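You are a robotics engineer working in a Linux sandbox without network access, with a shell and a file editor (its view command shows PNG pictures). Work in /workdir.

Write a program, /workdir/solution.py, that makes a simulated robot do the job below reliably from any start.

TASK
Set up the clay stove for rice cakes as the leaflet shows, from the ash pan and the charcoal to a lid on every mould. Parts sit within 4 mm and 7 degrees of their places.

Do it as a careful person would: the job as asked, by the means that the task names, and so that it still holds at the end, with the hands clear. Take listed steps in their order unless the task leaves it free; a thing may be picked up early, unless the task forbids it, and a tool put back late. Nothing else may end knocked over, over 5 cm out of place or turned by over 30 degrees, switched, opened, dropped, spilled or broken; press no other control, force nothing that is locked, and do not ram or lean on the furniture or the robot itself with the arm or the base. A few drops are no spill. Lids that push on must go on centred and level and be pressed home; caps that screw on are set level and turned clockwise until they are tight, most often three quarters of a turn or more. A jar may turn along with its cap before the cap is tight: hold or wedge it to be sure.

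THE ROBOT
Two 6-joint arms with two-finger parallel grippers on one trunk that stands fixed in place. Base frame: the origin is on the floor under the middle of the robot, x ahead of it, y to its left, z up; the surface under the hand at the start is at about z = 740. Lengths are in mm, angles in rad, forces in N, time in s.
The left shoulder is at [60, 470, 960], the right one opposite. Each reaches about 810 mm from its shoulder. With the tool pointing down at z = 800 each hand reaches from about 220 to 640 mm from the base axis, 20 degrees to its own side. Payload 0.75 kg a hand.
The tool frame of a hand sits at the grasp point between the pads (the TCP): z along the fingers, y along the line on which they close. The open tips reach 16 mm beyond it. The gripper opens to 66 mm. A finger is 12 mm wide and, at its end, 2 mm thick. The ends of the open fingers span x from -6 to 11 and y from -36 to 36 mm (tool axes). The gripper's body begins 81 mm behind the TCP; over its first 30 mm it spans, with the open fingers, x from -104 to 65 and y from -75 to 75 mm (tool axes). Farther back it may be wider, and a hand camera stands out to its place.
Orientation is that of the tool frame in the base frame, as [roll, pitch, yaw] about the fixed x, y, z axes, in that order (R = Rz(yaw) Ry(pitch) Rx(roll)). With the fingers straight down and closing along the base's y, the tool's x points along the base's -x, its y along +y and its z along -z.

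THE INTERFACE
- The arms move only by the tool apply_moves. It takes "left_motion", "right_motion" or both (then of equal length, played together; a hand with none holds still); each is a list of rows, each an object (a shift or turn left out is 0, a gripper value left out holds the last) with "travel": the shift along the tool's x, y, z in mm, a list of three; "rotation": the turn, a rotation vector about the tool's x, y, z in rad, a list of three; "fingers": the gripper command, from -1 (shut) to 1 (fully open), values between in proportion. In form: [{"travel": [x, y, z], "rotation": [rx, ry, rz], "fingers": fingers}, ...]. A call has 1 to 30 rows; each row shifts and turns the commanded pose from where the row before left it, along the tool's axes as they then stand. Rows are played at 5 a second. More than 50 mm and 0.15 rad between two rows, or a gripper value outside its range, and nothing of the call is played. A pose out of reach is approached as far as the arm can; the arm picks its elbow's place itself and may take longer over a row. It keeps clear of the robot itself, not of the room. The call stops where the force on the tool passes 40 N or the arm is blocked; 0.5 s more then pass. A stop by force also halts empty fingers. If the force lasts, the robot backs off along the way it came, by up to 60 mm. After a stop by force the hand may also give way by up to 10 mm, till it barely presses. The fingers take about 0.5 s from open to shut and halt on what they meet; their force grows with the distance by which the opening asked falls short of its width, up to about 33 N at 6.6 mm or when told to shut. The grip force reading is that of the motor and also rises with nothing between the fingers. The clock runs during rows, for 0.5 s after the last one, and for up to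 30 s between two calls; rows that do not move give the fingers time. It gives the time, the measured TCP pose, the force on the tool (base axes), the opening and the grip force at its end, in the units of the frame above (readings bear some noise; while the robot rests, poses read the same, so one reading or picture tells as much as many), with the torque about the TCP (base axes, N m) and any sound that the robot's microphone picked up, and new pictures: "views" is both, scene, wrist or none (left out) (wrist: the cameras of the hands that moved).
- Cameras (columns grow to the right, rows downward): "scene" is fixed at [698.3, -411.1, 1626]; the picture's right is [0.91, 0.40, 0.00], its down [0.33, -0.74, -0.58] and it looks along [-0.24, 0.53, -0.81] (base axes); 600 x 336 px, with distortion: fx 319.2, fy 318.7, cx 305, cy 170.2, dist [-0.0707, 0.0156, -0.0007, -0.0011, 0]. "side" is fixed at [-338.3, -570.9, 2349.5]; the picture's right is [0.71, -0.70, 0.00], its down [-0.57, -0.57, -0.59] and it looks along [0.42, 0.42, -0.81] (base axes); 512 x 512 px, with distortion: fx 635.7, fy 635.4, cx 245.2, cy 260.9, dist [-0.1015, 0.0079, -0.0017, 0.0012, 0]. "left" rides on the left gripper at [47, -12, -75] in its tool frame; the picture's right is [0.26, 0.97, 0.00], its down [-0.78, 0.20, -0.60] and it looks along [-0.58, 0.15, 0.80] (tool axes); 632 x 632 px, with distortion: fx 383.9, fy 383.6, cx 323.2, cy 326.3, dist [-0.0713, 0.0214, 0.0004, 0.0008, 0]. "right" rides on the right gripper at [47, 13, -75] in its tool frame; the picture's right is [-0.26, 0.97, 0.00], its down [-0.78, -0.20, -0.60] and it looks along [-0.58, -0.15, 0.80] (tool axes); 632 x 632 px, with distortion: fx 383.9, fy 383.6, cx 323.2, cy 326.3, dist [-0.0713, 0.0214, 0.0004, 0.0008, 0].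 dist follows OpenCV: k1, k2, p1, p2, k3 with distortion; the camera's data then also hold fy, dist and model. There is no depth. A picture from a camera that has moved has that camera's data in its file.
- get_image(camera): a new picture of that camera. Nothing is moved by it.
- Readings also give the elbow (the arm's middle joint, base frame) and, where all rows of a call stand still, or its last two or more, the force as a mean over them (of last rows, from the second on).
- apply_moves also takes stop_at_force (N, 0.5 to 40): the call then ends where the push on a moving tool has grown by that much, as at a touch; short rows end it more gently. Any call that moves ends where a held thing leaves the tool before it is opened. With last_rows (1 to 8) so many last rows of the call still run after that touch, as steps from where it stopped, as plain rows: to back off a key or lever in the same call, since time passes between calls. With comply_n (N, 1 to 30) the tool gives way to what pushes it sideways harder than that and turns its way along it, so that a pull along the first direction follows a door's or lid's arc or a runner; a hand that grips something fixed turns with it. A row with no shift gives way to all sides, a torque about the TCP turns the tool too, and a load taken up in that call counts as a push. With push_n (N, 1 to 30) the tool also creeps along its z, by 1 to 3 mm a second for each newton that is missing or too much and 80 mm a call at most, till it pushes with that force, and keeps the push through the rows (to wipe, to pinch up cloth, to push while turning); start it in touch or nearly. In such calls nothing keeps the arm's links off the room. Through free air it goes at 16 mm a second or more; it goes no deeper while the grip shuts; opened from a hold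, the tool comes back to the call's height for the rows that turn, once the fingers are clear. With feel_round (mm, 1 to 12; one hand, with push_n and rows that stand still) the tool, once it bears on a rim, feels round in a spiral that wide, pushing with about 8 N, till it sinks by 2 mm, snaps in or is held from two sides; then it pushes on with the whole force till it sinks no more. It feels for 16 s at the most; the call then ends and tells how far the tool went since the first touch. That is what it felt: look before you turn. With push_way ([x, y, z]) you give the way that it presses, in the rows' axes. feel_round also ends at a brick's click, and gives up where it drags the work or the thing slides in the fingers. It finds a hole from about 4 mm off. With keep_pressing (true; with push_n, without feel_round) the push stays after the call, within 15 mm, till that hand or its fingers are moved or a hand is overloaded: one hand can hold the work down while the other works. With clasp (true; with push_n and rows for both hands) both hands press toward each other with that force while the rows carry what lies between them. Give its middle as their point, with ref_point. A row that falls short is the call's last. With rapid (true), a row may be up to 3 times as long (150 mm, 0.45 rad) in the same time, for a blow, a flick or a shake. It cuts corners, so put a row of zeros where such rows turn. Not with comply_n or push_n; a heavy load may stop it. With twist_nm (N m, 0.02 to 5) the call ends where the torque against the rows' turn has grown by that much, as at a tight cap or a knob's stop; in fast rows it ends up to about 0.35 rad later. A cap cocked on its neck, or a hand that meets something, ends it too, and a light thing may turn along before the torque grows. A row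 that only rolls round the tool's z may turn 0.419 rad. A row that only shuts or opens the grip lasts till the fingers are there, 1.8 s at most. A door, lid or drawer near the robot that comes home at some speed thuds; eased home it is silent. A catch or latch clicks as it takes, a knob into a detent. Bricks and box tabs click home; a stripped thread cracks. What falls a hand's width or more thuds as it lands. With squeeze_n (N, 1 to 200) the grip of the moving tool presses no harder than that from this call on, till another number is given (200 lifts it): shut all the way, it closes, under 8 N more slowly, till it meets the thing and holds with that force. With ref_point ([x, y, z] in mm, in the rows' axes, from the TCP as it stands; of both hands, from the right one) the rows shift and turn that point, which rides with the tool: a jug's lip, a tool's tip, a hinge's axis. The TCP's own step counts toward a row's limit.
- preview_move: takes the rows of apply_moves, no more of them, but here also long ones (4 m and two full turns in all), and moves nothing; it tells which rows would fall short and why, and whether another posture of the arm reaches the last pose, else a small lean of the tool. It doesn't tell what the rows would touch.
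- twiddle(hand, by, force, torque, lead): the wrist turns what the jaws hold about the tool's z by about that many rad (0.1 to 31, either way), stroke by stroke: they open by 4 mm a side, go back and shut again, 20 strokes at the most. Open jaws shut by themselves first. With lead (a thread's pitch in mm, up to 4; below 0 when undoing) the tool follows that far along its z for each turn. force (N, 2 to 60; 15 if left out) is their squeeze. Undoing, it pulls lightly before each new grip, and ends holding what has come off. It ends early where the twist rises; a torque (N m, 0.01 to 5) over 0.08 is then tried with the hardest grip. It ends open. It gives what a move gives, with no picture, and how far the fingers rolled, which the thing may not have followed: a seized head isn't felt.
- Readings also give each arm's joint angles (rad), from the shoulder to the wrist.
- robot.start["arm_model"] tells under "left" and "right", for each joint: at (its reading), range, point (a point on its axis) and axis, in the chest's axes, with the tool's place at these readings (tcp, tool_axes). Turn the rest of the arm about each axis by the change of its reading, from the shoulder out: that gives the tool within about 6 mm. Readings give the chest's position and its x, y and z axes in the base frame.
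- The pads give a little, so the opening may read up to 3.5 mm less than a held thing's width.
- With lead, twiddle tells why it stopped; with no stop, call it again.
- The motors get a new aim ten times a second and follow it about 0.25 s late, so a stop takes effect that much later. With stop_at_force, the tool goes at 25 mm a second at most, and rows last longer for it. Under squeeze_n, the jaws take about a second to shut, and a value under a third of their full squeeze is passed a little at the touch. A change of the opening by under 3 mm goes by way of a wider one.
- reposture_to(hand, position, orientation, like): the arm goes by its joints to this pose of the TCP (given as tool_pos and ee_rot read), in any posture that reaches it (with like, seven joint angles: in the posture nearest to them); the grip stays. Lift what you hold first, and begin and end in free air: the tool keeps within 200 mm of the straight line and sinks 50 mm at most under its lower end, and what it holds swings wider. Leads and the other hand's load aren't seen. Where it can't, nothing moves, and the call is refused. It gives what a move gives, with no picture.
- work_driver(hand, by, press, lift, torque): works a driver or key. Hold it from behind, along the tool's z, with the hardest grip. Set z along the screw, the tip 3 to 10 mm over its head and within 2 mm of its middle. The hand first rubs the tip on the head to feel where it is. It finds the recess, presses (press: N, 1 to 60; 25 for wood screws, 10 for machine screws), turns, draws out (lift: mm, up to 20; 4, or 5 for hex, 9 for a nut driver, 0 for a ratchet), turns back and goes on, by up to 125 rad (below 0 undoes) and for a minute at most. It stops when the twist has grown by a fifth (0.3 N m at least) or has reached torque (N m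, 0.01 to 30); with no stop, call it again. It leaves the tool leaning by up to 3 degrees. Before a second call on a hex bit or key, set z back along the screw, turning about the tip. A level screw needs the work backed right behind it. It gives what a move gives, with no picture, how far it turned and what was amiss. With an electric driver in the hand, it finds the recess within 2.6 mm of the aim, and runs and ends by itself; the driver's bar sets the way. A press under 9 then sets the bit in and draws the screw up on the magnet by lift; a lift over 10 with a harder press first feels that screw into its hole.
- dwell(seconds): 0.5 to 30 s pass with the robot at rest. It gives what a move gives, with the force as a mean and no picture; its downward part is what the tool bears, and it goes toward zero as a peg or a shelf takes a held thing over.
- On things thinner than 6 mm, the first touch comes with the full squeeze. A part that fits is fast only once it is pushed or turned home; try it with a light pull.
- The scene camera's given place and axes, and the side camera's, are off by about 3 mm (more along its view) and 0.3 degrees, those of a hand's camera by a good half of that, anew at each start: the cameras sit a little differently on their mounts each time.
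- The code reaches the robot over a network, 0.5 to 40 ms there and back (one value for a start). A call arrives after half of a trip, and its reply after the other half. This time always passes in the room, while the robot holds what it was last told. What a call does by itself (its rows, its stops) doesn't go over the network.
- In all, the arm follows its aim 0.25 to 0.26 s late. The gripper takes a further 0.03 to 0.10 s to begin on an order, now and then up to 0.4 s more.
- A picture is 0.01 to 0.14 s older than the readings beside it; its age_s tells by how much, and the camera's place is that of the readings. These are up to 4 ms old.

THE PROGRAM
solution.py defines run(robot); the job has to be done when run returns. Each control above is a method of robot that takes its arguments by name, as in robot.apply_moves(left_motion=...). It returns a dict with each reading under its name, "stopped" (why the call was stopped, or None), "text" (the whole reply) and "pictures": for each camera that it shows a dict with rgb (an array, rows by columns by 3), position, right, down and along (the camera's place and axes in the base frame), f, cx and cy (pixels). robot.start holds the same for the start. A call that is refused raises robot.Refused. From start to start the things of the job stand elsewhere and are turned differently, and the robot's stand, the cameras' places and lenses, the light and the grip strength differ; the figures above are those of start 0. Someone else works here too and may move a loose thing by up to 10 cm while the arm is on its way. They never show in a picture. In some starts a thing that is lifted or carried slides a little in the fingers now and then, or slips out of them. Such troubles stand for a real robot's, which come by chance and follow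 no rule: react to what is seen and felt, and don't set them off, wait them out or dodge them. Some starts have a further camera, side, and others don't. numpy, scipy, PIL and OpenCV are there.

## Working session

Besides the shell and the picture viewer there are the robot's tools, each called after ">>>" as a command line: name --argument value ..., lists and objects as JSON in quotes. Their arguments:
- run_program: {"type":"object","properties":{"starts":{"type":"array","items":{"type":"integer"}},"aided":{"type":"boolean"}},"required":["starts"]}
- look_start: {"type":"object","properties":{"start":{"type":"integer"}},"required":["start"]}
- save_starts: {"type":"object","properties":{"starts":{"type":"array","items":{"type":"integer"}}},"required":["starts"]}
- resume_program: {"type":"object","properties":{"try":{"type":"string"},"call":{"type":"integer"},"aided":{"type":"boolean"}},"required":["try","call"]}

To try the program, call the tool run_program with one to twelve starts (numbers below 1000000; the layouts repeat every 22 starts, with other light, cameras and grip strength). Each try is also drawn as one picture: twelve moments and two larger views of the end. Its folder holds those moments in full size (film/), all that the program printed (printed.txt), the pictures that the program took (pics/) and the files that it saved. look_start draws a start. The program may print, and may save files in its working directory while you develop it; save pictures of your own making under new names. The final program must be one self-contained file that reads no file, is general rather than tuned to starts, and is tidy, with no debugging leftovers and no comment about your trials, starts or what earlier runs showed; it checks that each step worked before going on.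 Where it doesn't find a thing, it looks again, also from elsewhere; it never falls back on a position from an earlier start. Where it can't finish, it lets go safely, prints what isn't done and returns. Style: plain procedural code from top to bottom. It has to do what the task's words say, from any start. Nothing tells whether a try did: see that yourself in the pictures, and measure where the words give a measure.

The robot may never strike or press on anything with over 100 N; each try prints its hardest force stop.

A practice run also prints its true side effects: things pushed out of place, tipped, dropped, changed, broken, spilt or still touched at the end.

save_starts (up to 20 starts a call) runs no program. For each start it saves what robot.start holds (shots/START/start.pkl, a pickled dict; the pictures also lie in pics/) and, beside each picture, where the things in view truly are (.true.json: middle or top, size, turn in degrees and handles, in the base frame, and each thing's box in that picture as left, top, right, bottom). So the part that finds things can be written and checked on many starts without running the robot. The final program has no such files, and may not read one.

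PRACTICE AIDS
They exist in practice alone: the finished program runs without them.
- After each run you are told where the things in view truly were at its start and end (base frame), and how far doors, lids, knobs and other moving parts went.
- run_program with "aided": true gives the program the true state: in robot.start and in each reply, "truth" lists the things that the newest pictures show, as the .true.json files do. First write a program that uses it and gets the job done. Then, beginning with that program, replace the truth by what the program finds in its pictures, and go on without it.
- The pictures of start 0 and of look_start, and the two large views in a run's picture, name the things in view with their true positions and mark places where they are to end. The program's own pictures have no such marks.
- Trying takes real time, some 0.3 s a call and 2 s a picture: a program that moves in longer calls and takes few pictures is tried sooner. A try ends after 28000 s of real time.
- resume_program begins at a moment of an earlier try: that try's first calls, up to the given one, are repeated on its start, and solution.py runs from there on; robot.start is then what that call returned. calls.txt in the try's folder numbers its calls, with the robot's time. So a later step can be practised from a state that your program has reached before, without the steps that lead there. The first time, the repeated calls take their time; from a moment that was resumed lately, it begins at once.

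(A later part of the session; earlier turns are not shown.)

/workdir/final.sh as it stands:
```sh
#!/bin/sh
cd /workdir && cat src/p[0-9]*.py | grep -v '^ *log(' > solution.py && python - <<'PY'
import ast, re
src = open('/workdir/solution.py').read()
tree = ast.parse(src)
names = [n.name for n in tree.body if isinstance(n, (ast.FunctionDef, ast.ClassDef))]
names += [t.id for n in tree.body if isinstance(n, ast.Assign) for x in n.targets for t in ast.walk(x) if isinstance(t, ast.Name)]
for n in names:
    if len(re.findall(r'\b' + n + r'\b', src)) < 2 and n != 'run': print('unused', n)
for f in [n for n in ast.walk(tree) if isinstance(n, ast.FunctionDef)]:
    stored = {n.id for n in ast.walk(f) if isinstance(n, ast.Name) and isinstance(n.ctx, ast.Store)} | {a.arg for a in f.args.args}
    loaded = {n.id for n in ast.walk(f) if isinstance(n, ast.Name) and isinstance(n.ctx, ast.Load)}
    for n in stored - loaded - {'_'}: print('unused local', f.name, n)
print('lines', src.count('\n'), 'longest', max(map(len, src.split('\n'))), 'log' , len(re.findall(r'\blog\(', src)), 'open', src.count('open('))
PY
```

>>> run_program --starts '[193,194,195,196,197,198,199,200,201,202,203,204]' --aided true

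```text
start 193: the program ran to its end; ended at 654 s after 374 calls; force stops 0; side effects: none; picture: runs/040_start193/film.png
truly, at the start (base frame, mm): clay stove middle [481.0, 348.0, 800.0], turned -88.0 degrees; ash pan middle [272.0, 505.0, 756.0], turned -12.0 degrees; charcoal basket middle [298.0, 726.0, 768.0], turned -6.0 degrees; mould plate middle [496.0, 688.0, 745.0], turned 89.0 degrees; clay mould middle [284.0, 253.0, 751.0], turned 119.0 degrees; mould lid middle [264.0, -22.0, 757.0], turned -76.0 degrees; clay mould middle [580.0, 110.0, 751.0], turned 91.0 degrees; mould lid middle [268.0, -134.0, 757.0], turned 179.0 degrees; clay mould middle [357.0, 32.0, 751.0], turned -90.0 degrees; mould lid middle [249.0, 138.0, 757.0], turned -24.0 degrees; clay mould middle [498.0, 126.0, 751.0], turned -100.0 degrees; mould lid middle [381.0, -159.0, 757.0], turned -5.0 degrees; clay mould middle [612.0, -116.0, 751.0], turned 83.0 degrees; mould lid middle [345.0, 142.0, 757.0], turned 132.0 degrees; clay mould middle [514.0, -12.0, 751.0], turned -127.0 degrees; mould lid middle [729.0, 241.0, 757.0], turned 35.0 degrees
truly, at the end (base frame, mm): clay stove middle [487.0, 353.0, 800.0], turned -144.0 degrees; ash pan middle [444.0, 414.0, 764.0], turned -144.0 degrees; charcoal basket middle [486.0, 353.0, 812.0], turned -60.0 degrees; mould plate middle [486.0, 353.0, 857.0], turned 36.0 degrees; clay mould middle [486.0, 353.0, 861.0], turned 155.0 degrees; mould lid middle [419.0, 347.0, 884.0], turned -40.0 degrees; clay mould middle [419.0, 346.0, 861.0], turned 142.0 degrees; mould lid middle [459.0, 290.0, 884.0], turned -115.0 degrees; clay mould middle [514.0, 416.0, 861.0], turned -9.0 degrees; mould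 lid middle [514.0, 415.0, 884.0], turned 9.0 degrees; clay mould middle [447.0, 408.0, 861.0], turned -78.0 degrees; mould lid middle [527.0, 297.0, 884.0], turned 37.0 degrees; clay mould middle [555.0, 359.0, 861.0], turned 179.0 degrees; mould lid middle [447.0, 409.0, 884.0], turned 168.0 degrees; clay mould middle [458.0, 290.0, 861.0], turned -136.0 degrees; mould lid middle [554.0, 358.0, 884.0], turned 104.0 degrees
The stove is set up.
clock 653.7 calls 375

start 194: the program ran to its end; ended at 976 s after 560 calls; force stops 0; side effects: none; picture: runs/040_start194/film.png
truly, at the start (base frame, mm): clay stove middle [554.0, 141.0, 800.0], turned -90.0 degrees; ash pan middle [316.0, 418.0, 756.0], turned -4.0 degrees; charcoal basket middle [383.0, 660.0, 768.0], turned -154.0 degrees; mould plate middle [532.0, 449.0, 745.0], turned 176.0 degrees; clay mould middle [306.0, 144.0, 751.0], turned 28.0 degrees; mould lid middle [301.0, -47.0, 757.0], turned -27.0 degrees; clay mould middle [305.0, -351.0, 751.0], turned 18.0 degrees; mould lid middle [435.0, -55.0, 757.0], turned -25.0 degrees; clay mould middle [391.0, -204.0, 751.0], turned 96.0 degrees; mould lid middle [302.0, -180.0, 757.0], turned -116.0 degrees; clay mould middle [570.0, -119.0, 751.0], turned 158.0 degrees; mould lid middle [677.0, -139.0, 757.0], turned -141.0 degrees; clay mould middle [484.0, -178.0, 751.0], turned -104.0 degrees; mould lid middle [578.0, -33.0, 757.0], turned -85.0 degrees; clay mould middle [612.0, -289.0, 751.0], turned 10.0 degrees; mould lid middle [587.0, -206.0, 757.0], turned -90.0 degrees
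truly, at the end (base frame, mm): clay stove middle [554.0, 141.0, 800.0], turned -90.0 degrees; ash pan middle [479.0, 140.0, 764.0], turned -90.0 degrees; charcoal basket middle [554.0, 140.0, 812.0], turned 131.0 degrees; mould plate middle [554.0, 140.0, 857.0], turned 90.0 degrees; clay mould middle [554.0, 140.0, 861.0], turned 9.0 degrees; mould lid middle [588.0, 81.0, 884.0], turned 17.0 degrees; clay mould middle [587.0, 200.0, 861.0], turned 57.0 degrees; mould lid middle [623.0, 142.0, 884.0], turned -9.0 degrees; clay mould middle [588.0, 82.0, 861.0], turned -155.0 degrees; mould lid middle [589.0, 200.0, 884.0], turned -73.0 degrees; clay mould middle [520.0, 81.0, 861.0], turned -7.0 degrees; mould lid middle [521.0, 81.0, 884.0], turned -34.0 degrees; clay mould middle [622.0, 141.0, 861.0], turned -29.0 degrees; mould lid middle [520.0, 200.0, 884.0], turned -12.0 degrees; clay mould middle [486.0, 141.0, 861.0], turned 104.0 degrees; mould lid middle [486.0, 141.0, 884.0], turned -45.0 degrees
the left arm was stopped: stopped in row 8 (left hand): the held thing left the tool; the commanded pose is now the measured one
the right arm was stopped: stopped in row 12 (right hand): the held thing left the tool; the commanded pose is now the measured one
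the left arm was stopped: stopped in row 8 (left hand): the held thing left the tool; the commanded pose is now the measured one
the overturned mould is not where it was seen
the overturned mould is not where it was seen
the overturned mould is not where it was seen
The stove is set up.
clock 975.7 calls 561

start 195: the program ran to its end; ended at 736 s after 419 calls; force stops 0; side effects: none; picture: runs/040_start195/film.png
truly, at the start (base frame, mm): clay stove middle [495.0, 219.0, 800.0], turned -94.0 degrees; ash pan middle [317.0, 455.0, 756.0], turned 9.0 degrees; charcoal basket middle [288.0, 648.0, 768.0], turned 119.0 degrees; mould plate middle [504.0, 542.0, 745.0], turned -91.0 degrees; clay mould middle [295.0, 199.0, 751.0], turned -32.0 degrees; mould lid middle [450.0, -161.0, 757.0], turned -78.0 degrees; clay mould middle [298.0, -267.0, 751.0], turned -4.0 degrees; mould lid middle [370.0, 32.0, 757.0], turned -91.0 degrees; clay mould middle [373.0, -49.0, 751.0], turned -94.0 degrees; mould lid middle [348.0, -169.0, 757.0], turned -80.0 degrees; clay mould middle [279.0, 84.0, 751.0], turned 115.0 degrees; mould lid middle [457.0, 6.0, 757.0], turned -103.0 degrees; clay mould middle [260.0, -139.0, 751.0], turned -30.0 degrees; mould lid middle [561.0, 25.0, 757.0], turned -60.0 degrees; clay mould middle [602.0, -93.0, 751.0], turned 163.0 degrees; mould lid middle [616.0, -290.0, 757.0], turned 164.0 degrees
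truly, at the end (base frame, mm): clay stove middle [515.0, 256.0, 800.0], turned -155.0 degrees; ash pan middle [485.0, 324.0, 764.0], turned -154.0 degrees; charcoal basket middle [515.0, 255.0, 812.0], turned 55.0 degrees; mould plate middle [515.0, 257.0, 857.0], turned -154.0 degrees; clay mould middle [516.0, 257.0, 861.0], turned -6.0 degrees; mould lid middle [543.0, 194.0, 884.0], turned -22.0 degrees; clay mould middle [477.0, 199.0, 861.0], turned -53.0 degrees; mould lid middle [515.0, 256.0, 884.0], turned -49.0 degrees; clay mould middle [487.0, 318.0, 861.0], turned -52.0 degrees; mould lid middle [477.0, 199.0, 884.0], turned -48.0 degrees; clay mould middle [554.0, 312.0, 861.0], turned -173.0 degrees; mould lid middle [487.0, 318.0, 884.0], turned -76.0 degrees; clay mould middle [448.0, 261.0, 861.0], turned 77.0 degrees; mould lid middle [448.0, 261.0, 884.0], turned -37.0 degrees; clay mould middle [544.0, 194.0, 861.0], turned -132.0 degrees; mould lid middle [583.0, 250.0, 884.0], turned -5.0 degrees
The stove is set up.
clock 735.6 calls 420

start 196: the program ran to its end; ended at 772 s after 437 calls; force stops 0; side effects: none; picture: runs/040_start196/film.png
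truly, at the start (base frame, mm): clay stove middle [474.0, 229.0, 800.0], turned -86.0 degrees; ash pan middle [259.0, 434.0, 756.0], turned -19.0 degrees; charcoal basket middle [279.0, 622.0, 768.0], turned 117.0 degrees; mould plate middle [489.0, 546.0, 745.0], turned -92.0 degrees; clay mould middle [263.0, 263.0, 751.0], turned -30.0 degrees; mould lid middle [479.0, -288.0, 757.0], turned -52.0 degrees; clay mould middle [284.0, -127.0, 751.0], turned 67.0 degrees; mould lid middle [453.0, 35.0, 757.0], turned -74.0 degrees; clay mould middle [485.0, -119.0, 751.0], turned 13.0 degrees; mould lid middle [262.0, -233.0, 757.0], turned -60.0 degrees; clay mould middle [277.0, 119.0, 751.0], turned -8.0 degrees; mould lid middle [369.0, 9.0, 757.0], turned -82.0 degrees; clay mould middle [632.0, -183.0, 751.0], turned -127.0 degrees; mould lid middle [388.0, -149.0, 757.0], turned 142.0 degrees; clay mould middle [560.0, 20.0, 751.0], turned 65.0 degrees; mould lid middle [674.0, 77.0, 757.0], turned -103.0 degrees
truly, at the end (base frame, mm): clay stove middle [471.0, 266.0, 800.0], turned -150.0 degrees; ash pan middle [434.0, 331.0, 764.0], turned -149.0 degrees; charcoal basket middle [471.0, 266.0, 812.0], turned 56.0 degrees; mould plate middle [471.0, 266.0, 857.0], turned -150.0 degrees; clay mould middle [471.0, 266.0, 861.0], turned 90.0 degrees; mould lid middle [540.0, 267.0, 884.0], turned 23.0 degrees; clay mould middle [437.0, 326.0, 861.0], turned 128.0 degrees; mould lid middle [437.0, 326.0, 884.0], turned -43.0 degrees; clay mould middle [438.0, 208.0, 861.0], turned 15.0 degrees; mould lid middle [505.0, 206.0, 884.0], turned -15.0 degrees; clay mould middle [504.0, 325.0, 861.0], turned 67.0 degrees; mould lid middle [504.0, 325.0, 884.0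], turned -34.0 degrees; clay mould middle [539.0, 268.0, 861.0], turned -38.0 degrees; mould lid middle [404.0, 266.0, 884.0], turned -173.0 degrees; clay mould middle [404.0, 267.0, 861.0], turned 118.0 degrees; mould lid middle [438.0, 209.0, 884.0], turned -44.0 degrees
The stove is set up.
clock 772.1 calls 438

start 197: the program ran to its end; ended at 733 s after 411 calls; force stops 0; side effects: none; picture: runs/040_start197/film.png
truly, at the start (base frame, mm): clay stove middle [436.0, 341.0, 800.0], turned -90.0 degrees; ash pan middle [239.0, 452.0, 756.0], turned 180.0 degrees; charcoal basket middle [308.0, 822.0, 768.0], turned 78.0 degrees; mould plate middle [480.0, 610.0, 745.0], turned -90.0 degrees; clay mould middle [261.0, 160.0, 751.0], turned -108.0 degrees; mould lid middle [247.0, 291.0, 757.0], turned 146.0 degrees; clay mould middle [275.0, -61.0, 751.0], turned -94.0 degrees; mould lid middle [361.0, 144.0, 757.0], turned 25.0 degrees; clay mould middle [421.0, -183.0, 751.0], turned 21.0 degrees; mould lid middle [292.0, 26.0, 757.0], turned -110.0 degrees; clay mould middle [674.0, 149.0, 751.0], turned 30.0 degrees; mould lid middle [440.0, 23.0, 757.0], turned -87.0 degrees; clay mould middle [522.0, -10.0, 751.0], turned -92.0 degrees; mould lid middle [660.0, 252.0, 757.0], turned -82.0 degrees; clay mould middle [527.0, -166.0, 751.0], turned 27.0 degrees; mould lid middle [552.0, 166.0, 757.0], turned 97.0 degrees
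truly, at the end (base frame, mm): clay stove middle [450.0, 340.0, 800.0], turned -165.0 degrees; ash pan middle [432.0, 412.0, 764.0], turned -165.0 degrees; charcoal basket middle [451.0, 340.0, 812.0], turned 3.0 degrees; mould plate middle [451.0, 339.0, 857.0], turned -165.0 degrees; clay mould middle [499.0, 387.0, 861.0], turned -77.0 degrees; mould lid middle [450.0, 340.0, 884.0], turned -109.0 degrees; clay mould middle [434.0, 406.0, 861.0], turned -79.0 degrees; mould lid middle [499.0, 388.0, 884.0], turned 100.0 degrees; clay mould middle [451.0, 340.0, 861.0], turned 20.0 degrees; mould lid middle [433.0, 406.0, 884.0], turned -35.0 degrees; clay mould middle [469.0, 273.0, 861.0], turned 13.0 degrees; mould lid middle [468.0, 274.0, 884.0], turned -88.0 degrees; clay mould middle [403.0, 291.0, 861.0], turned -63.0 degrees; mould lid middle [517.0, 321.0, 884.0], turned -99.0 degrees; clay mould middle [516.0, 321.0, 861.0], turned 43.0 degrees; mould lid middle [402.0, 291.0, 884.0], turned 111.0 degrees
the mould is not where it was seen
a mould does not sit well
The stove is set up.
clock 732.7 calls 412

start 198: the program ran to its end; ended at 759 s after 462 calls; force stops 0; side effects: none; picture: runs/040_start198/film.png
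truly, at the start (base frame, mm): clay stove middle [486.0, 277.0, 800.0], turned -85.0 degrees; ash pan middle [273.0, 493.0, 756.0], turned -6.0 degrees; charcoal basket middle [261.0, 692.0, 768.0], turned 138.0 degrees; mould plate middle [491.0, 609.0, 745.0], turned -77.0 degrees; clay mould middle [270.0, 266.0, 751.0], turned -61.0 degrees; mould lid middle [258.0, -22.0, 757.0], turned -52.0 degrees; clay mould middle [278.0, -109.0, 751.0], turned -95.0 degrees; mould lid middle [260.0, 166.0, 757.0], turned -103.0 degrees; clay mould middle [346.0, -4.0, 751.0], turned -86.0 degrees; mould lid middle [399.0, -139.0, 757.0], turned -101.0 degrees; clay mould middle [360.0, 84.0, 751.0], turned -92.0 degrees; mould lid middle [313.0, -196.0, 757.0], turned -81.0 degrees; clay mould middle [479.0, -47.0, 751.0], turned -42.0 degrees; mould lid middle [514.0, 69.0, 757.0], turned -90.0 degrees; clay mould middle [635.0, -81.0, 751.0], turned -171.0 degrees; mould lid middle [529.0, -198.0, 757.0], turned 41.0 degrees
truly, at the end (base frame, mm): clay stove middle [493.0, 303.0, 800.0], turned -157.0 degrees; ash pan middle [464.0, 372.0, 764.0], turned -157.0 degrees; charcoal basket middle [493.0, 303.0, 812.0], turned 70.0 degrees; mould plate middle [493.0, 303.0, 857.0], turned -157.0 degrees; clay mould middle [494.0, 303.0, 861.0], turned -67.0 degrees; mould lid middle [467.0, 365.0, 884.0], turned -59.0 degrees; clay mould middle [465.0, 365.0, 861.0], turned -13.0 degrees; mould lid middle [493.0, 304.0, 884.0], turned -51.0 degrees; clay mould middle [427.0, 311.0, 861.0], turned 0.0 degrees; mould lid middle [452.0, 247.0, 884.0], turned -56.0 degrees; clay mould middle [533.0, 357.0, 861.0], turned -40.0 degrees; mould lid middle [520.0, 241.0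, 884.0], turned 0.0 degrees; clay mould middle [452.0, 248.0, 861.0], turned -80.0 degrees; mould lid middle [426.0, 311.0, 884.0], turned -67.0 degrees; clay mould middle [561.0, 295.0, 861.0], turned -66.0 degrees; mould lid middle [562.0, 295.0, 884.0], turned 140.0 degrees
the left arm was stopped: stopped in row 5 (left hand): the held thing left the tool; the commanded pose is now the measured one
the fingers missed the mould
the mould is not where it was seen
The stove is set up.
clock 759.2 calls 463

start 199: the program ran to its end; ended at 864 s after 511 calls; force stops 0; side effects: none; picture: runs/040_start199/film.png
truly, at the start (base frame, mm): clay stove middle [467.0, 17.0, 800.0], turned 92.0 degrees; ash pan middle [272.0, 227.0, 756.0], turned 1.0 degrees; charcoal basket middle [269.0, 510.0, 768.0], turned -78.0 degrees; mould plate middle [494.0, 369.0, 745.0], turned 74.0 degrees; clay mould middle [242.0, -152.0, 751.0], turned 28.0 degrees; mould lid middle [260.0, -241.0, 757.0], turned -179.0 degrees; clay mould middle [271.0, -360.0, 751.0], turned -8.0 degrees; mould lid middle [444.0, -186.0, 757.0], turned 7.0 degrees; clay mould middle [340.0, -161.0, 751.0], turned 90.0 degrees; mould lid middle [318.0, -509.0, 757.0], turned 25.0 degrees; clay mould middle [453.0, -284.0, 751.0], turned 127.0 degrees; mould lid middle [541.0, -458.0, 757.0], turned 80.0 degrees; clay mould middle [716.0, -219.0, 751.0], turned 87.0 degrees; mould lid middle [531.0, -180.0, 757.0], turned -98.0 degrees; clay mould middle [627.0, -269.0, 751.0], turned -101.0 degrees; mould lid middle [450.0, -383.0, 757.0], turned -31.0 degrees
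truly, at the end (base frame, mm): clay stove middle [461.0, 58.0, 800.0], turned 163.0 degrees; ash pan middle [485.0, 129.0, 764.0], turned 163.0 degrees; charcoal basket middle [461.0, 59.0, 812.0], turned 161.0 degrees; mould plate middle [462.0, 59.0, 857.0], turned -16.0 degrees; clay mould middle [461.0, 59.0, 861.0], turned -62.0 degrees; mould lid middle [529.0, 73.0, 884.0], turned 19.0 degrees; clay mould middle [396.0, 42.0, 861.0], turned -39.0 degrees; mould lid middle [481.0, 124.0, 884.0], turned 125.0 degrees; clay mould middle [529.0, 74.0, 861.0], turned 143.0 degrees; mould lid middle [443.0, -7.0, 884.0], turned 23.0 degrees; clay mould middle [414.0, 107.0, 861.0], turned 117.0 degrees; mould lid middle [510.0, 8.0, 884.0], turned 93.0 degrees; clay mould middle [509.0, 8.0, 861.0], turned -85.0 degrees; mould lid middle [414.0, 106.0, 884.0], turned -92.0 degrees; clay mould middle [443.0, -7.0, 861.0], turned -57.0 degrees; mould lid middle [395.0, 41.0, 884.0], turned -2.0 degrees
The stove is set up.
clock 863.9 calls 512

start 200: the program ran to its end; ended at 750 s after 425 calls; force stops 0; side effects: none; picture: runs/040_start200/film.png
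truly, at the start (base frame, mm): clay stove middle [492.0, 214.0, 800.0], turned -95.0 degrees; ash pan middle [280.0, 388.0, 756.0], turned 6.0 degrees; charcoal basket middle [299.0, 718.0, 768.0], turned -2.0 degrees; mould plate middle [516.0, 522.0, 745.0], turned -88.0 degrees; clay mould middle [247.0, 102.0, 751.0], turned -93.0 degrees; mould lid middle [252.0, -83.0, 757.0], turned 26.0 degrees; clay mould middle [300.0, -262.0, 751.0], turned -7.0 degrees; mould lid middle [350.0, -27.0, 757.0], turned 145.0 degrees; clay mould middle [551.0, -218.0, 751.0], turned 150.0 degrees; mould lid middle [239.0, 20.0, 757.0], turned -84.0 degrees; clay mould middle [251.0, 243.0, 751.0], turned 11.0 degrees; mould lid middle [452.0, -96.0, 757.0], turned 27.0 degrees; clay mould middle [661.0, -113.0, 751.0], turned 76.0 degrees; mould lid middle [643.0, 17.0, 757.0], turned 39.0 degrees; clay mould middle [486.0, 15.0, 751.0], turned -110.0 degrees; mould lid middle [349.0, -151.0, 757.0], turned 52.0 degrees
truly, at the end (base frame, mm): clay stove middle [491.0, 253.0, 800.0], turned -44.0 degrees; ash pan middle [440.0, 200.0, 764.0], turned -43.0 degrees; charcoal basket middle [491.0, 253.0, 812.0], turned -75.0 degrees; mould plate middle [491.0, 252.0, 857.0], turned -44.0 degrees; clay mould middle [425.0, 270.0, 861.0], turned 44.0 degrees; mould lid middle [444.0, 205.0, 884.0], turned 87.0 degrees; clay mould middle [510.0, 186.0, 861.0], turned 39.0 degrees; mould lid middle [424.0, 269.0, 884.0], turned 177.0 degrees; clay mould middle [472.0, 318.0, 861.0], turned -133.0 degrees; mould lid middle [491.0, 254.0, 884.0], turned 52.0 degrees; clay mould middle [491.0, 253.0, 861.0], turned 13.0 degrees; mould lid middle [558.0, 237.0, 884.0], turned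 56.0 degrees; clay mould middle [539.0, 302.0, 861.0], turned 107.0 degrees; mould lid middle [538.0, 302.0, 884.0], turned 123.0 degrees; clay mould middle [444.0, 204.0, 861.0], turned -78.0 degrees; mould lid middle [511.0, 186.0, 884.0], turned 84.0 degrees
The stove is set up.
clock 750.4 calls 426

start 201: the program ran to its end; ended at 771 s after 453 calls; force stops 0; side effects: none; picture: runs/040_start201/film.png
truly, at the start (base frame, mm): clay stove middle [484.0, 375.0, 800.0], turned 87.0 degrees; ash pan middle [293.0, 634.0, 756.0], turned 8.0 degrees; charcoal basket middle [279.0, 886.0, 768.0], turned -154.0 degrees; mould plate middle [483.0, 667.0, 745.0], turned -88.0 degrees; clay mould middle [279.0, 281.0, 751.0], turned -164.0 degrees; mould lid middle [266.0, 45.0, 757.0], turned -121.0 degrees; clay mould middle [279.0, -92.0, 751.0], turned 87.0 degrees; mould lid middle [342.0, 188.0, 757.0], turned -67.0 degrees; clay mould middle [355.0, 68.0, 751.0], turned -91.0 degrees; mould lid middle [432.0, 74.0, 757.0], turned -86.0 degrees; clay mould middle [276.0, 396.0, 751.0], turned -70.0 degrees; mould lid middle [597.0, -141.0, 757.0], turned -56.0 degrees; clay mould middle [557.0, -19.0, 751.0], turned -85.0 degrees; mould lid middle [520.0, 175.0, 757.0], turned -87.0 degrees; clay mould middle [445.0, -17.0, 751.0], turned 158.0 degrees; mould lid middle [653.0, 91.0, 757.0], turned -141.0 degrees
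truly, at the end (base frame, mm): clay stove middle [480.0, 374.0, 800.0], turned -23.0 degrees; ash pan middle [452.0, 305.0, 764.0], turned -23.0 degrees; charcoal basket middle [480.0, 375.0, 812.0], turned 139.0 degrees; mould plate middle [480.0, 374.0, 857.0], turned 157.0 degrees; clay mould middle [549.0, 383.0, 861.0], turned -8.0 degrees; mould lid middle [508.0, 437.0, 884.0], turned -68.0 degrees; clay mould middle [439.0, 429.0, 861.0], turned 154.0 degrees; mould lid middle [481.0, 374.0, 884.0], turned 9.0 degrees; clay mould middle [508.0, 438.0, 861.0], turned -89.0 degrees; mould lid middle [413.0, 368.0, 884.0], turned -64.0 degrees; clay mould middle [481.0, 374.0, 861.0], turned 72.0 degrees; mould lid middle [521.0, 319.0, 884.0], turned 71.0 degrees; clay mould middle [454.0, 312.0, 861.0], turned -34.0 degrees; mould lid middle [439.0, 429.0, 884.0], turned -50.0 degrees; clay mould middle [413.0, 367.0, 861.0], turned -134.0 degrees; mould lid middle [454.0, 311.0, 884.0], turned 168.0 degrees
the lid slipped out of the fingers
the fingers missed the mould
the mould is not where it was seen
The stove is set up.
clock 771.0 calls 454

start 202: the program ran to its end; ended at 880 s after 500 calls; force stops 0; side effects: none; picture: runs/040_start202/film.png
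truly, at the start (base frame, mm): clay stove middle [473.0, 170.0, 800.0], turned -87.0 degrees; ash pan middle [292.0, 444.0, 756.0], turned -1.0 degrees; charcoal basket middle [327.0, 664.0, 768.0], turned -171.0 degrees; mould plate middle [496.0, 447.0, 745.0], turned -90.0 degrees; clay mould middle [254.0, 129.0, 751.0], turned 96.0 degrees; mould lid middle [202.0, -126.0, 757.0], turned -155.0 degrees; clay mould middle [342.0, -112.0, 751.0], turned -6.0 degrees; mould lid middle [443.0, -20.0, 757.0], turned -100.0 degrees; clay mould middle [592.0, -313.0, 751.0], turned -12.0 degrees; mould lid middle [331.0, -29.0, 757.0], turned 12.0 degrees; clay mould middle [480.0, -98.0, 751.0], turned 0.0 degrees; mould lid middle [365.0, -203.0, 757.0], turned 164.0 degrees; clay mould middle [468.0, -200.0, 751.0], turned -161.0 degrees; mould lid middle [546.0, -17.0, 757.0], turned -78.0 degrees; clay mould middle [585.0, -202.0, 751.0], turned -91.0 degrees; mould lid middle [632.0, -119.0, 757.0], turned 115.0 degrees
truly, at the end (base frame, mm): clay stove middle [527.0, 175.0, 800.0], turned -164.0 degrees; ash pan middle [506.0, 247.0, 764.0], turned -164.0 degrees; charcoal basket middle [527.0, 176.0, 812.0], turned 130.0 degrees; mould plate middle [526.0, 175.0, 857.0], turned 16.0 degrees; clay mould middle [527.0, 174.0, 861.0], turned -129.0 degrees; mould lid middle [593.0, 156.0, 884.0], turned 115.0 degrees; clay mould middle [478.0, 125.0, 861.0], turned 55.0 degrees; mould lid middle [546.0, 109.0, 884.0], turned -113.0 degrees; clay mould middle [461.0, 191.0, 861.0], turned 78.0 degrees; mould lid middle [478.0, 126.0, 884.0], turned 28.0 degrees; clay mould middle [545.0, 109.0, 861.0], turned 45.0 degrees; mould lid middle [507.0, 241.0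, 884.0], turned -151.0 degrees; clay mould middle [573.0, 224.0, 861.0], turned -85.0 degrees; mould lid middle [573.0, 224.0, 884.0], turned -33.0 degrees; clay mould middle [508.0, 241.0, 861.0], turned -30.0 degrees; mould lid middle [462.0, 192.0, 884.0], turned -154.0 degrees
The stove is set up.
clock 880.5 calls 501

start 203: the program ran to its end; ended at 653 s after 384 calls; force stops 0; side effects: none; picture: runs/040_start203/film.png
truly, at the start (base frame, mm): clay stove middle [536.0, 385.0, 800.0], turned -90.0 degrees; ash pan middle [359.0, 624.0, 756.0], turned 17.0 degrees; charcoal basket middle [366.0, 860.0, 768.0], turned -94.0 degrees; mould plate middle [562.0, 714.0, 745.0], turned 87.0 degrees; clay mould middle [290.0, 272.0, 751.0], turned 45.0 degrees; mould lid middle [316.0, 115.0, 757.0], turned 113.0 degrees; clay mould middle [433.0, -17.0, 751.0], turned -159.0 degrees; mould lid middle [377.0, 203.0, 757.0], turned -94.0 degrees; clay mould middle [635.0, -116.0, 751.0], turned -38.0 degrees; mould lid middle [334.0, -2.0, 757.0], turned -110.0 degrees; clay mould middle [540.0, 177.0, 751.0], turned -70.0 degrees; mould lid middle [548.0, 82.0, 757.0], turned -101.0 degrees; clay mould middle [650.0, 104.0, 751.0], turned -142.0 degrees; mould lid middle [715.0, 259.0, 757.0], turned 170.0 degrees; clay mould middle [580.0, -27.0, 751.0], turned 103.0 degrees; mould lid middle [380.0, -142.0, 757.0], turned 52.0 degrees
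truly, at the end (base frame, mm): clay stove middle [534.0, 420.0, 800.0], turned -140.0 degrees; ash pan middle [487.0, 477.0, 764.0], turned -139.0 degrees; charcoal basket middle [534.0, 419.0, 812.0], turned -159.0 degrees; mould plate middle [534.0, 420.0, 857.0], turned 41.0 degrees; clay mould middle [534.0, 421.0, 861.0], turned 86.0 degrees; mould lid middle [577.0, 367.0, 884.0], turned 168.0 degrees; clay mould middle [601.0, 432.0, 861.0], turned -89.0 degrees; mould lid middle [510.0, 355.0, 884.0], turned -68.0 degrees; clay mould middle [468.0, 407.0, 861.0], turned 45.0 degrees; mould lid middle [601.0, 432.0, 884.0], turned -111.0 degrees; clay mould middle [578.0, 367.0, 861.0], turned -44.0 degrees; mould lid middle [558.0, 485.0, 884.0], turned -62.0 degrees; clay mould middle [557.0, 485.0, 861.0], turned -102.0 degrees; mould lid middle [490.0, 472.0, 884.0], turned -179.0 degrees; clay mould middle [490.0, 473.0, 861.0], turned 162.0 degrees; mould lid middle [468.0, 406.0, 884.0], turned 92.0 degrees
the left arm was stopped: stopped in row 12 (left hand): the held thing left the tool; the commanded pose is now the measured one
The stove is set up.
clock 653.3 calls 385

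start 204: the program ran to its end; ended at 742 s after 410 calls; force stops 0; side effects: none; picture: runs/040_start204/film.png
truly, at the start (base frame, mm): clay stove middle [457.0, 249.0, 800.0], turned 179.0 degrees; ash pan middle [260.0, 439.0, 756.0], turned 5.0 degrees; charcoal basket middle [274.0, 726.0, 768.0], turned 97.0 degrees; mould plate middle [480.0, 598.0, 745.0], turned -82.0 degrees; clay mould middle [270.0, 173.0, 751.0], turned 98.0 degrees; mould lid middle [271.0, -255.0, 757.0], turned -73.0 degrees; clay mould middle [487.0, -224.0, 751.0], turned 168.0 degrees; mould lid middle [356.0, 32.0, 757.0], turned 128.0 degrees; clay mould middle [265.0, -115.0, 751.0], turned 127.0 degrees; mould lid middle [355.0, -79.0, 757.0], turned -86.0 degrees; clay mould middle [256.0, 15.0, 751.0], turned -152.0 degrees; mould lid middle [467.0, -15.0, 757.0], turned -89.0 degrees; clay mould middle [475.0, -105.0, 751.0], turned 32.0 degrees; mould lid middle [574.0, 67.0, 757.0], turned -84.0 degrees; clay mould middle [611.0, -22.0, 751.0], turned 6.0 degrees; mould lid middle [577.0, -194.0, 757.0], turned 60.0 degrees
truly, at the end (base frame, mm): clay stove middle [455.0, 289.0, 800.0], turned 178.0 degrees; ash pan middle [458.0, 364.0, 764.0], turned 179.0 degrees; charcoal basket middle [455.0, 290.0, 812.0], turned 35.0 degrees; mould plate middle [455.0, 290.0, 857.0], turned 178.0 degrees; clay mould middle [455.0, 289.0, 861.0], turned 132.0 degrees; mould lid middle [452.0, 220.0, 884.0], turned -29.0 degrees; clay mould middle [514.0, 253.0, 861.0], turned 167.0 degrees; mould lid middle [516.0, 322.0, 884.0], turned 171.0 degrees; clay mould middle [457.0, 357.0, 861.0], turned 170.0 degrees; mould lid middle [457.0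, 358.0, 884.0], turned -42.0 degrees; clay mould middle [515.0, 321.0, 861.0], turned -139.0 degrees; mould lid middle [397.0, 324.0, 884.0], turned -61.0 degrees; clay mould middle [397.0, 325.0, 861.0], turned 30.0 degrees; mould lid middle [395.0, 256.0, 884.0], turned -71.0 degrees; clay mould middle [452.0, 221.0, 861.0], turned -152.0 degrees; mould lid middle [513.0, 253.0, 884.0], turned 145.0 degrees
The stove is set up.
clock 741.9 calls 411
```

```bash
cd /workdir; python tmp/chk.py 040 | cut -c1-200; grep -E -B2 -A1 '!!' runs/040_start194/dev.txt | cut -c1-150 | head -50; grep -E -B3 -A6 'does not sit' runs/040_start197/dev.txt | cut -c1-150
```

```text
040_start193 L17 653 s pan 1.1/0 basket 1.0/0 plate 1.0/0 mould 1.8/0 lid 2.1/0 dyaw 0 | in 0 | takes 25 | [] 0
040_start194 L18 975 s pan 1.2/0 basket 1.0/0 plate 1.0/0 mould 1.3/0 lid 1.6/0 dyaw 0 | in 0 | takes 39 | ['51 !! the left arm was stopped: stopped in row 8 (left hand): the held', '193 !! the right 
040_start195 L19 735 s pan 1.5/0 basket 1.0/0 plate 1.0/0 mould 1.7/0 lid 1.7/0 dyaw 1 | in 0 | takes 27 | [] 0
040_start196 L20 772 s pan 0.7/0 basket 0.0/0 plate 0.0/0 mould 2.0/0 lid 1.9/0 dyaw 0 | in 2 | takes 30 | [] 0
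040_start197 L21 732 s pan 1.3/0 basket 1.0/0 plate 1.4/0 mould 2.1/0 lid 2.1/0 dyaw 0 | in 0 | takes 28 | ['138 !! the mould is not where it was seen', '259 !! a mould does not sit well'] 2
040_start198 L0 759 s pan 0.6/0 basket 0.0/0 plate 0.0/0 mould 1.6/0 lid 1.9/0 dyaw 0 | in 0 | takes 29 | ['120 !! the left arm was stopped: stopped in row 5 (left hand): the hel', '160 !! the fingers
040_start199 L1 863 s pan 2.3/0 basket 1.0/0 plate 1.4/0 mould 2.1/0 lid 2.8/0 dyaw 1 | in 0 | takes 30 | [] 0
040_start200 L2 750 s pan 0.8/0 basket 0.0/0 plate 1.0/0 mould 1.9/0 lid 2.2/0 dyaw 0 | in 0 | takes 28 | [] 0
040_start201 L3 771 s pan 1.2/0 basket 1.0/0 plate 0.0/0 mould 2.2/0 lid 2.3/0 dyaw 0 | in 0 | takes 28 | ['70 !! the lid slipped out of the fingers', '164 !! the fingers missed the mould', '168 !! th
040_start202 L4 880 s pan 0.8/0 basket 1.0/0 plate 1.0/0 mould 2.3/0 lid 2.6/0 dyaw 0 | in 0 | takes 31 | [] 0
040_start203 L5 653 s pan 0.8/0 basket 1.0/0 plate 0.0/0 mould 1.4/0 lid 2.4/0 dyaw 1 | in 0 | takes 26 | ['106 !! the left arm was stopped: stopped in row 12 (left hand): the he'] 1
040_start204 L6 741 s pan 0.8/0 basket 1.0/0 plate 1.0/0 mould 1.5/0 lid 1.6/0 dyaw 0 | in 0 | takes 30 | [] 0
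48   sink -0.7
50   hold L t8 [ 0.6 -0.  -0.2 -0.  -1.1  0.1] S0.92 op 17.1 []
51 !! the left arm was stopped: stopped in row 8 (left hand): the held thing left the tool; the commanded pose is now the measured one
56   lugs [ 2.8 -2.  -6. ]
--
189   sink -1.0
192   hold R t22 [ 0.4 -0.1  2.3 -0.2 -0.2  0.1] S0.93 op 56.9 []
193 !! the right arm was stopped: stopped in row 12 (right hand): the held thing left the tool; the commanded pose is now the measured one
201 take R t1 [] mould [ 312 -338  740] S1.00 clock 363
--
248   sink 1.0
250   hold L t0 [-1.1 -0.2 -0.4 -0.6 -1.1  0.1] S0.96 op 56.9 []
251 !! the left arm was stopped: stopped in row 8 (left hand): the held thing left the tool; the commanded pose is now the measured one
257 take L t0 [] mould [305  72 740] S1.00 clock 464
--
312   sits mould [-0.   0.6  0.5] astray 1.4 lean 0.1 turn 0.0 L t1 [st77 mo97 mo98 mo95 mo94 mo100] S1.00
314 take R t28 [st85 pl90 mo98 mo98 mo94] overturned mould [531  16 740] UNSEEN clock 560
314 !! the overturned mould is not where it was seen
318 take R t32 [st82 mo66] miss:overturned mould overturned mould [530  16 740] UNSEEN clock 568
318 !! the overturned mould is not where it was seen
323 take R t32 [st81 mo63] miss:overturned mould overturned mould [530  17 740] UNSEEN clock 579
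323 !! the overturned mould is not where it was seen
328 take R t32 [st86 mo89] overturned mould [530  17 740] S0.73 clock 591
--
557   sits lid [ 0.   1.3 -0.1] astray 2.2 lean 0.2 turn 0.0 L t15 [st96 li100 li89 li91 li89 li100 li100 li100] S1.00
558   sits pan [ 1.6 -0.  -0.1] astray 7.9 lean 0.8 turn 0.5 L t25 [st87 pa86 li66] S0.87
560 !! The stove is set up.
249   down [ 1.1 -0.3  1.5] tips 0.6
253   down [ 0.4 -0.5  2.5] tips 0.6
256   sits mould [-0.1  0.1 -0. ] astray 0.8 lean 0.9 turn 0.0 L t6 [st97 mo100 mo91 mo85 mo92] S0.92
259 !! a mould does not sit well
259   sits mould [0.2 0.6 0.4] astray 0.5 lean 0.7 turn 0.0 L t0 [st94 mo96 mo100 mo100 mo80 mo91 mo92] miss:mould S0.97
259   sits mould [0.2 1.  0.2] astray 0.4 lean 0.4 turn 0.0 L t0 [st94 mo96 mo100 mo100 mo80 mo91 mo92] miss:mould S1.00
259   sits mould [ 0.9 -0.3  0.1] astray 1.7 lean 0.6 turn 0.0 L t0 [st94 mo96 mo100 mo100 mo80 mo91 mo92] miss:mould S1.00
259   sits mould [ 0.1 -0.3 -0.2] astray 1.3 lean 0.4 turn 0.0 L t0 [st94 mo96 mo100 mo100 mo80 mo91 mo92] miss:mould S0.81
259   sits mould [ 0.8 -0.6 -0.2] astray 1.9 lean 0.9 turn 0.0 L t0 [st94 mo96 mo100 mo100 mo80 mo91 mo92] miss:mould S0.92
259   sits mould [ 0.4 -0.  -0.3] astray 1.1 lean 1.1 turn 0.0 L t0 [st94 mo96 mo100 mo100 mo80 mo91 mo92] miss:mould S0.93
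```

```bash
cd /workdir; ./final.sh; cp solution.py tmp/solution_041.py; python -m pyflakes solution.py 2>&1 | head; grep -n '#' solution.py | grep -v '# ----' | cut -c1-140 | head -50; awk 'length>150{print FILENAME": "FNR": "length}' solution.py
```

```text
unused local candidates score
unused local best_tipping hold
unused local best_tipping kind
lines 2249 longest 149 log 0 open 0
python3.13: No module named pyflakes
117:# Spread of an arm's unknown errors: joint zeros, joint scales, sag per N m, sag per N m of
118:# the load, shoulder place and lean, link lengths, tool place and lean, and a local rest.
204:# A joint comes to rest short of its command by: a constant, friction, sag, friction that
205:# grows with the weight, and sag from the load. These are first guesses; the arm learns its own.
354:# Picture layers in which edges are sought: redness, paleness and blackness.
401:# Each part is described from the middle of its underside. The stove's opening faces -y, its
402:# notches and the plate's lugs lie on x, and the pan's handle points along -y.
437:# Upright rings that fill each part: middle x and y, inner and outer radius, bottom and top.
451:# A mould that has fallen may lie base up, and a lid on its rim and knob. Such a part is described from the
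452:# table below the middle of its rim, the lid's knob toward x. These convex pieces make up its outline.
459:# Convex pieces that cover each part.
468:# The middle of the pads' working ends, in the tool's frame.
662:# One Kalman filter holds the errors of both arms and six numbers for each part at rest.
663:# A part that has been put into the stove has its pose relative to the stove.
872:# How high above the table each part sits in the stove.
890:# Seen from above at a height, over a range of turns, a part shows these colours in these patches.
904:# The pan's thin walls mislead a fit that starts askew, and an overturned lid's colours do not tell its turn.
1128:EASY_TORQUE = 10.0  # N m that a shoulder raises with strength to spare
1132:# For each kind: how far the fingers open round it, from how far off it is looked at, the turns
1133:# at which it fits its seat, and its holds. A hold is the point between the pads and the hand's
1134:# heading, both in the part's axes, and the part's width there. Holds after the first one of a pan,
1135:# mould or lid only serve to fetch it from an awkward place.
1156:# The gripper's rail, its camera, the housing opposite the camera, and the wrist.
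1390:# Places on the table to look at, with the hand's heading and tilt in degrees.
1691:# The doorway is only 3 mm wider than the pan. So the pan goes in askew, one corner first, is laid
1692:# against that corner's jamb and only then straightened. Each row gives, for the pan's nose: the
1693:# distance from home, the height over the sill, the shift to the side and the skew in degrees.
1701:# Changes to that way for second tries.
1704:# Dragged by its rim, the stove turns about a point this far beyond its middle, and trails the hand.
```

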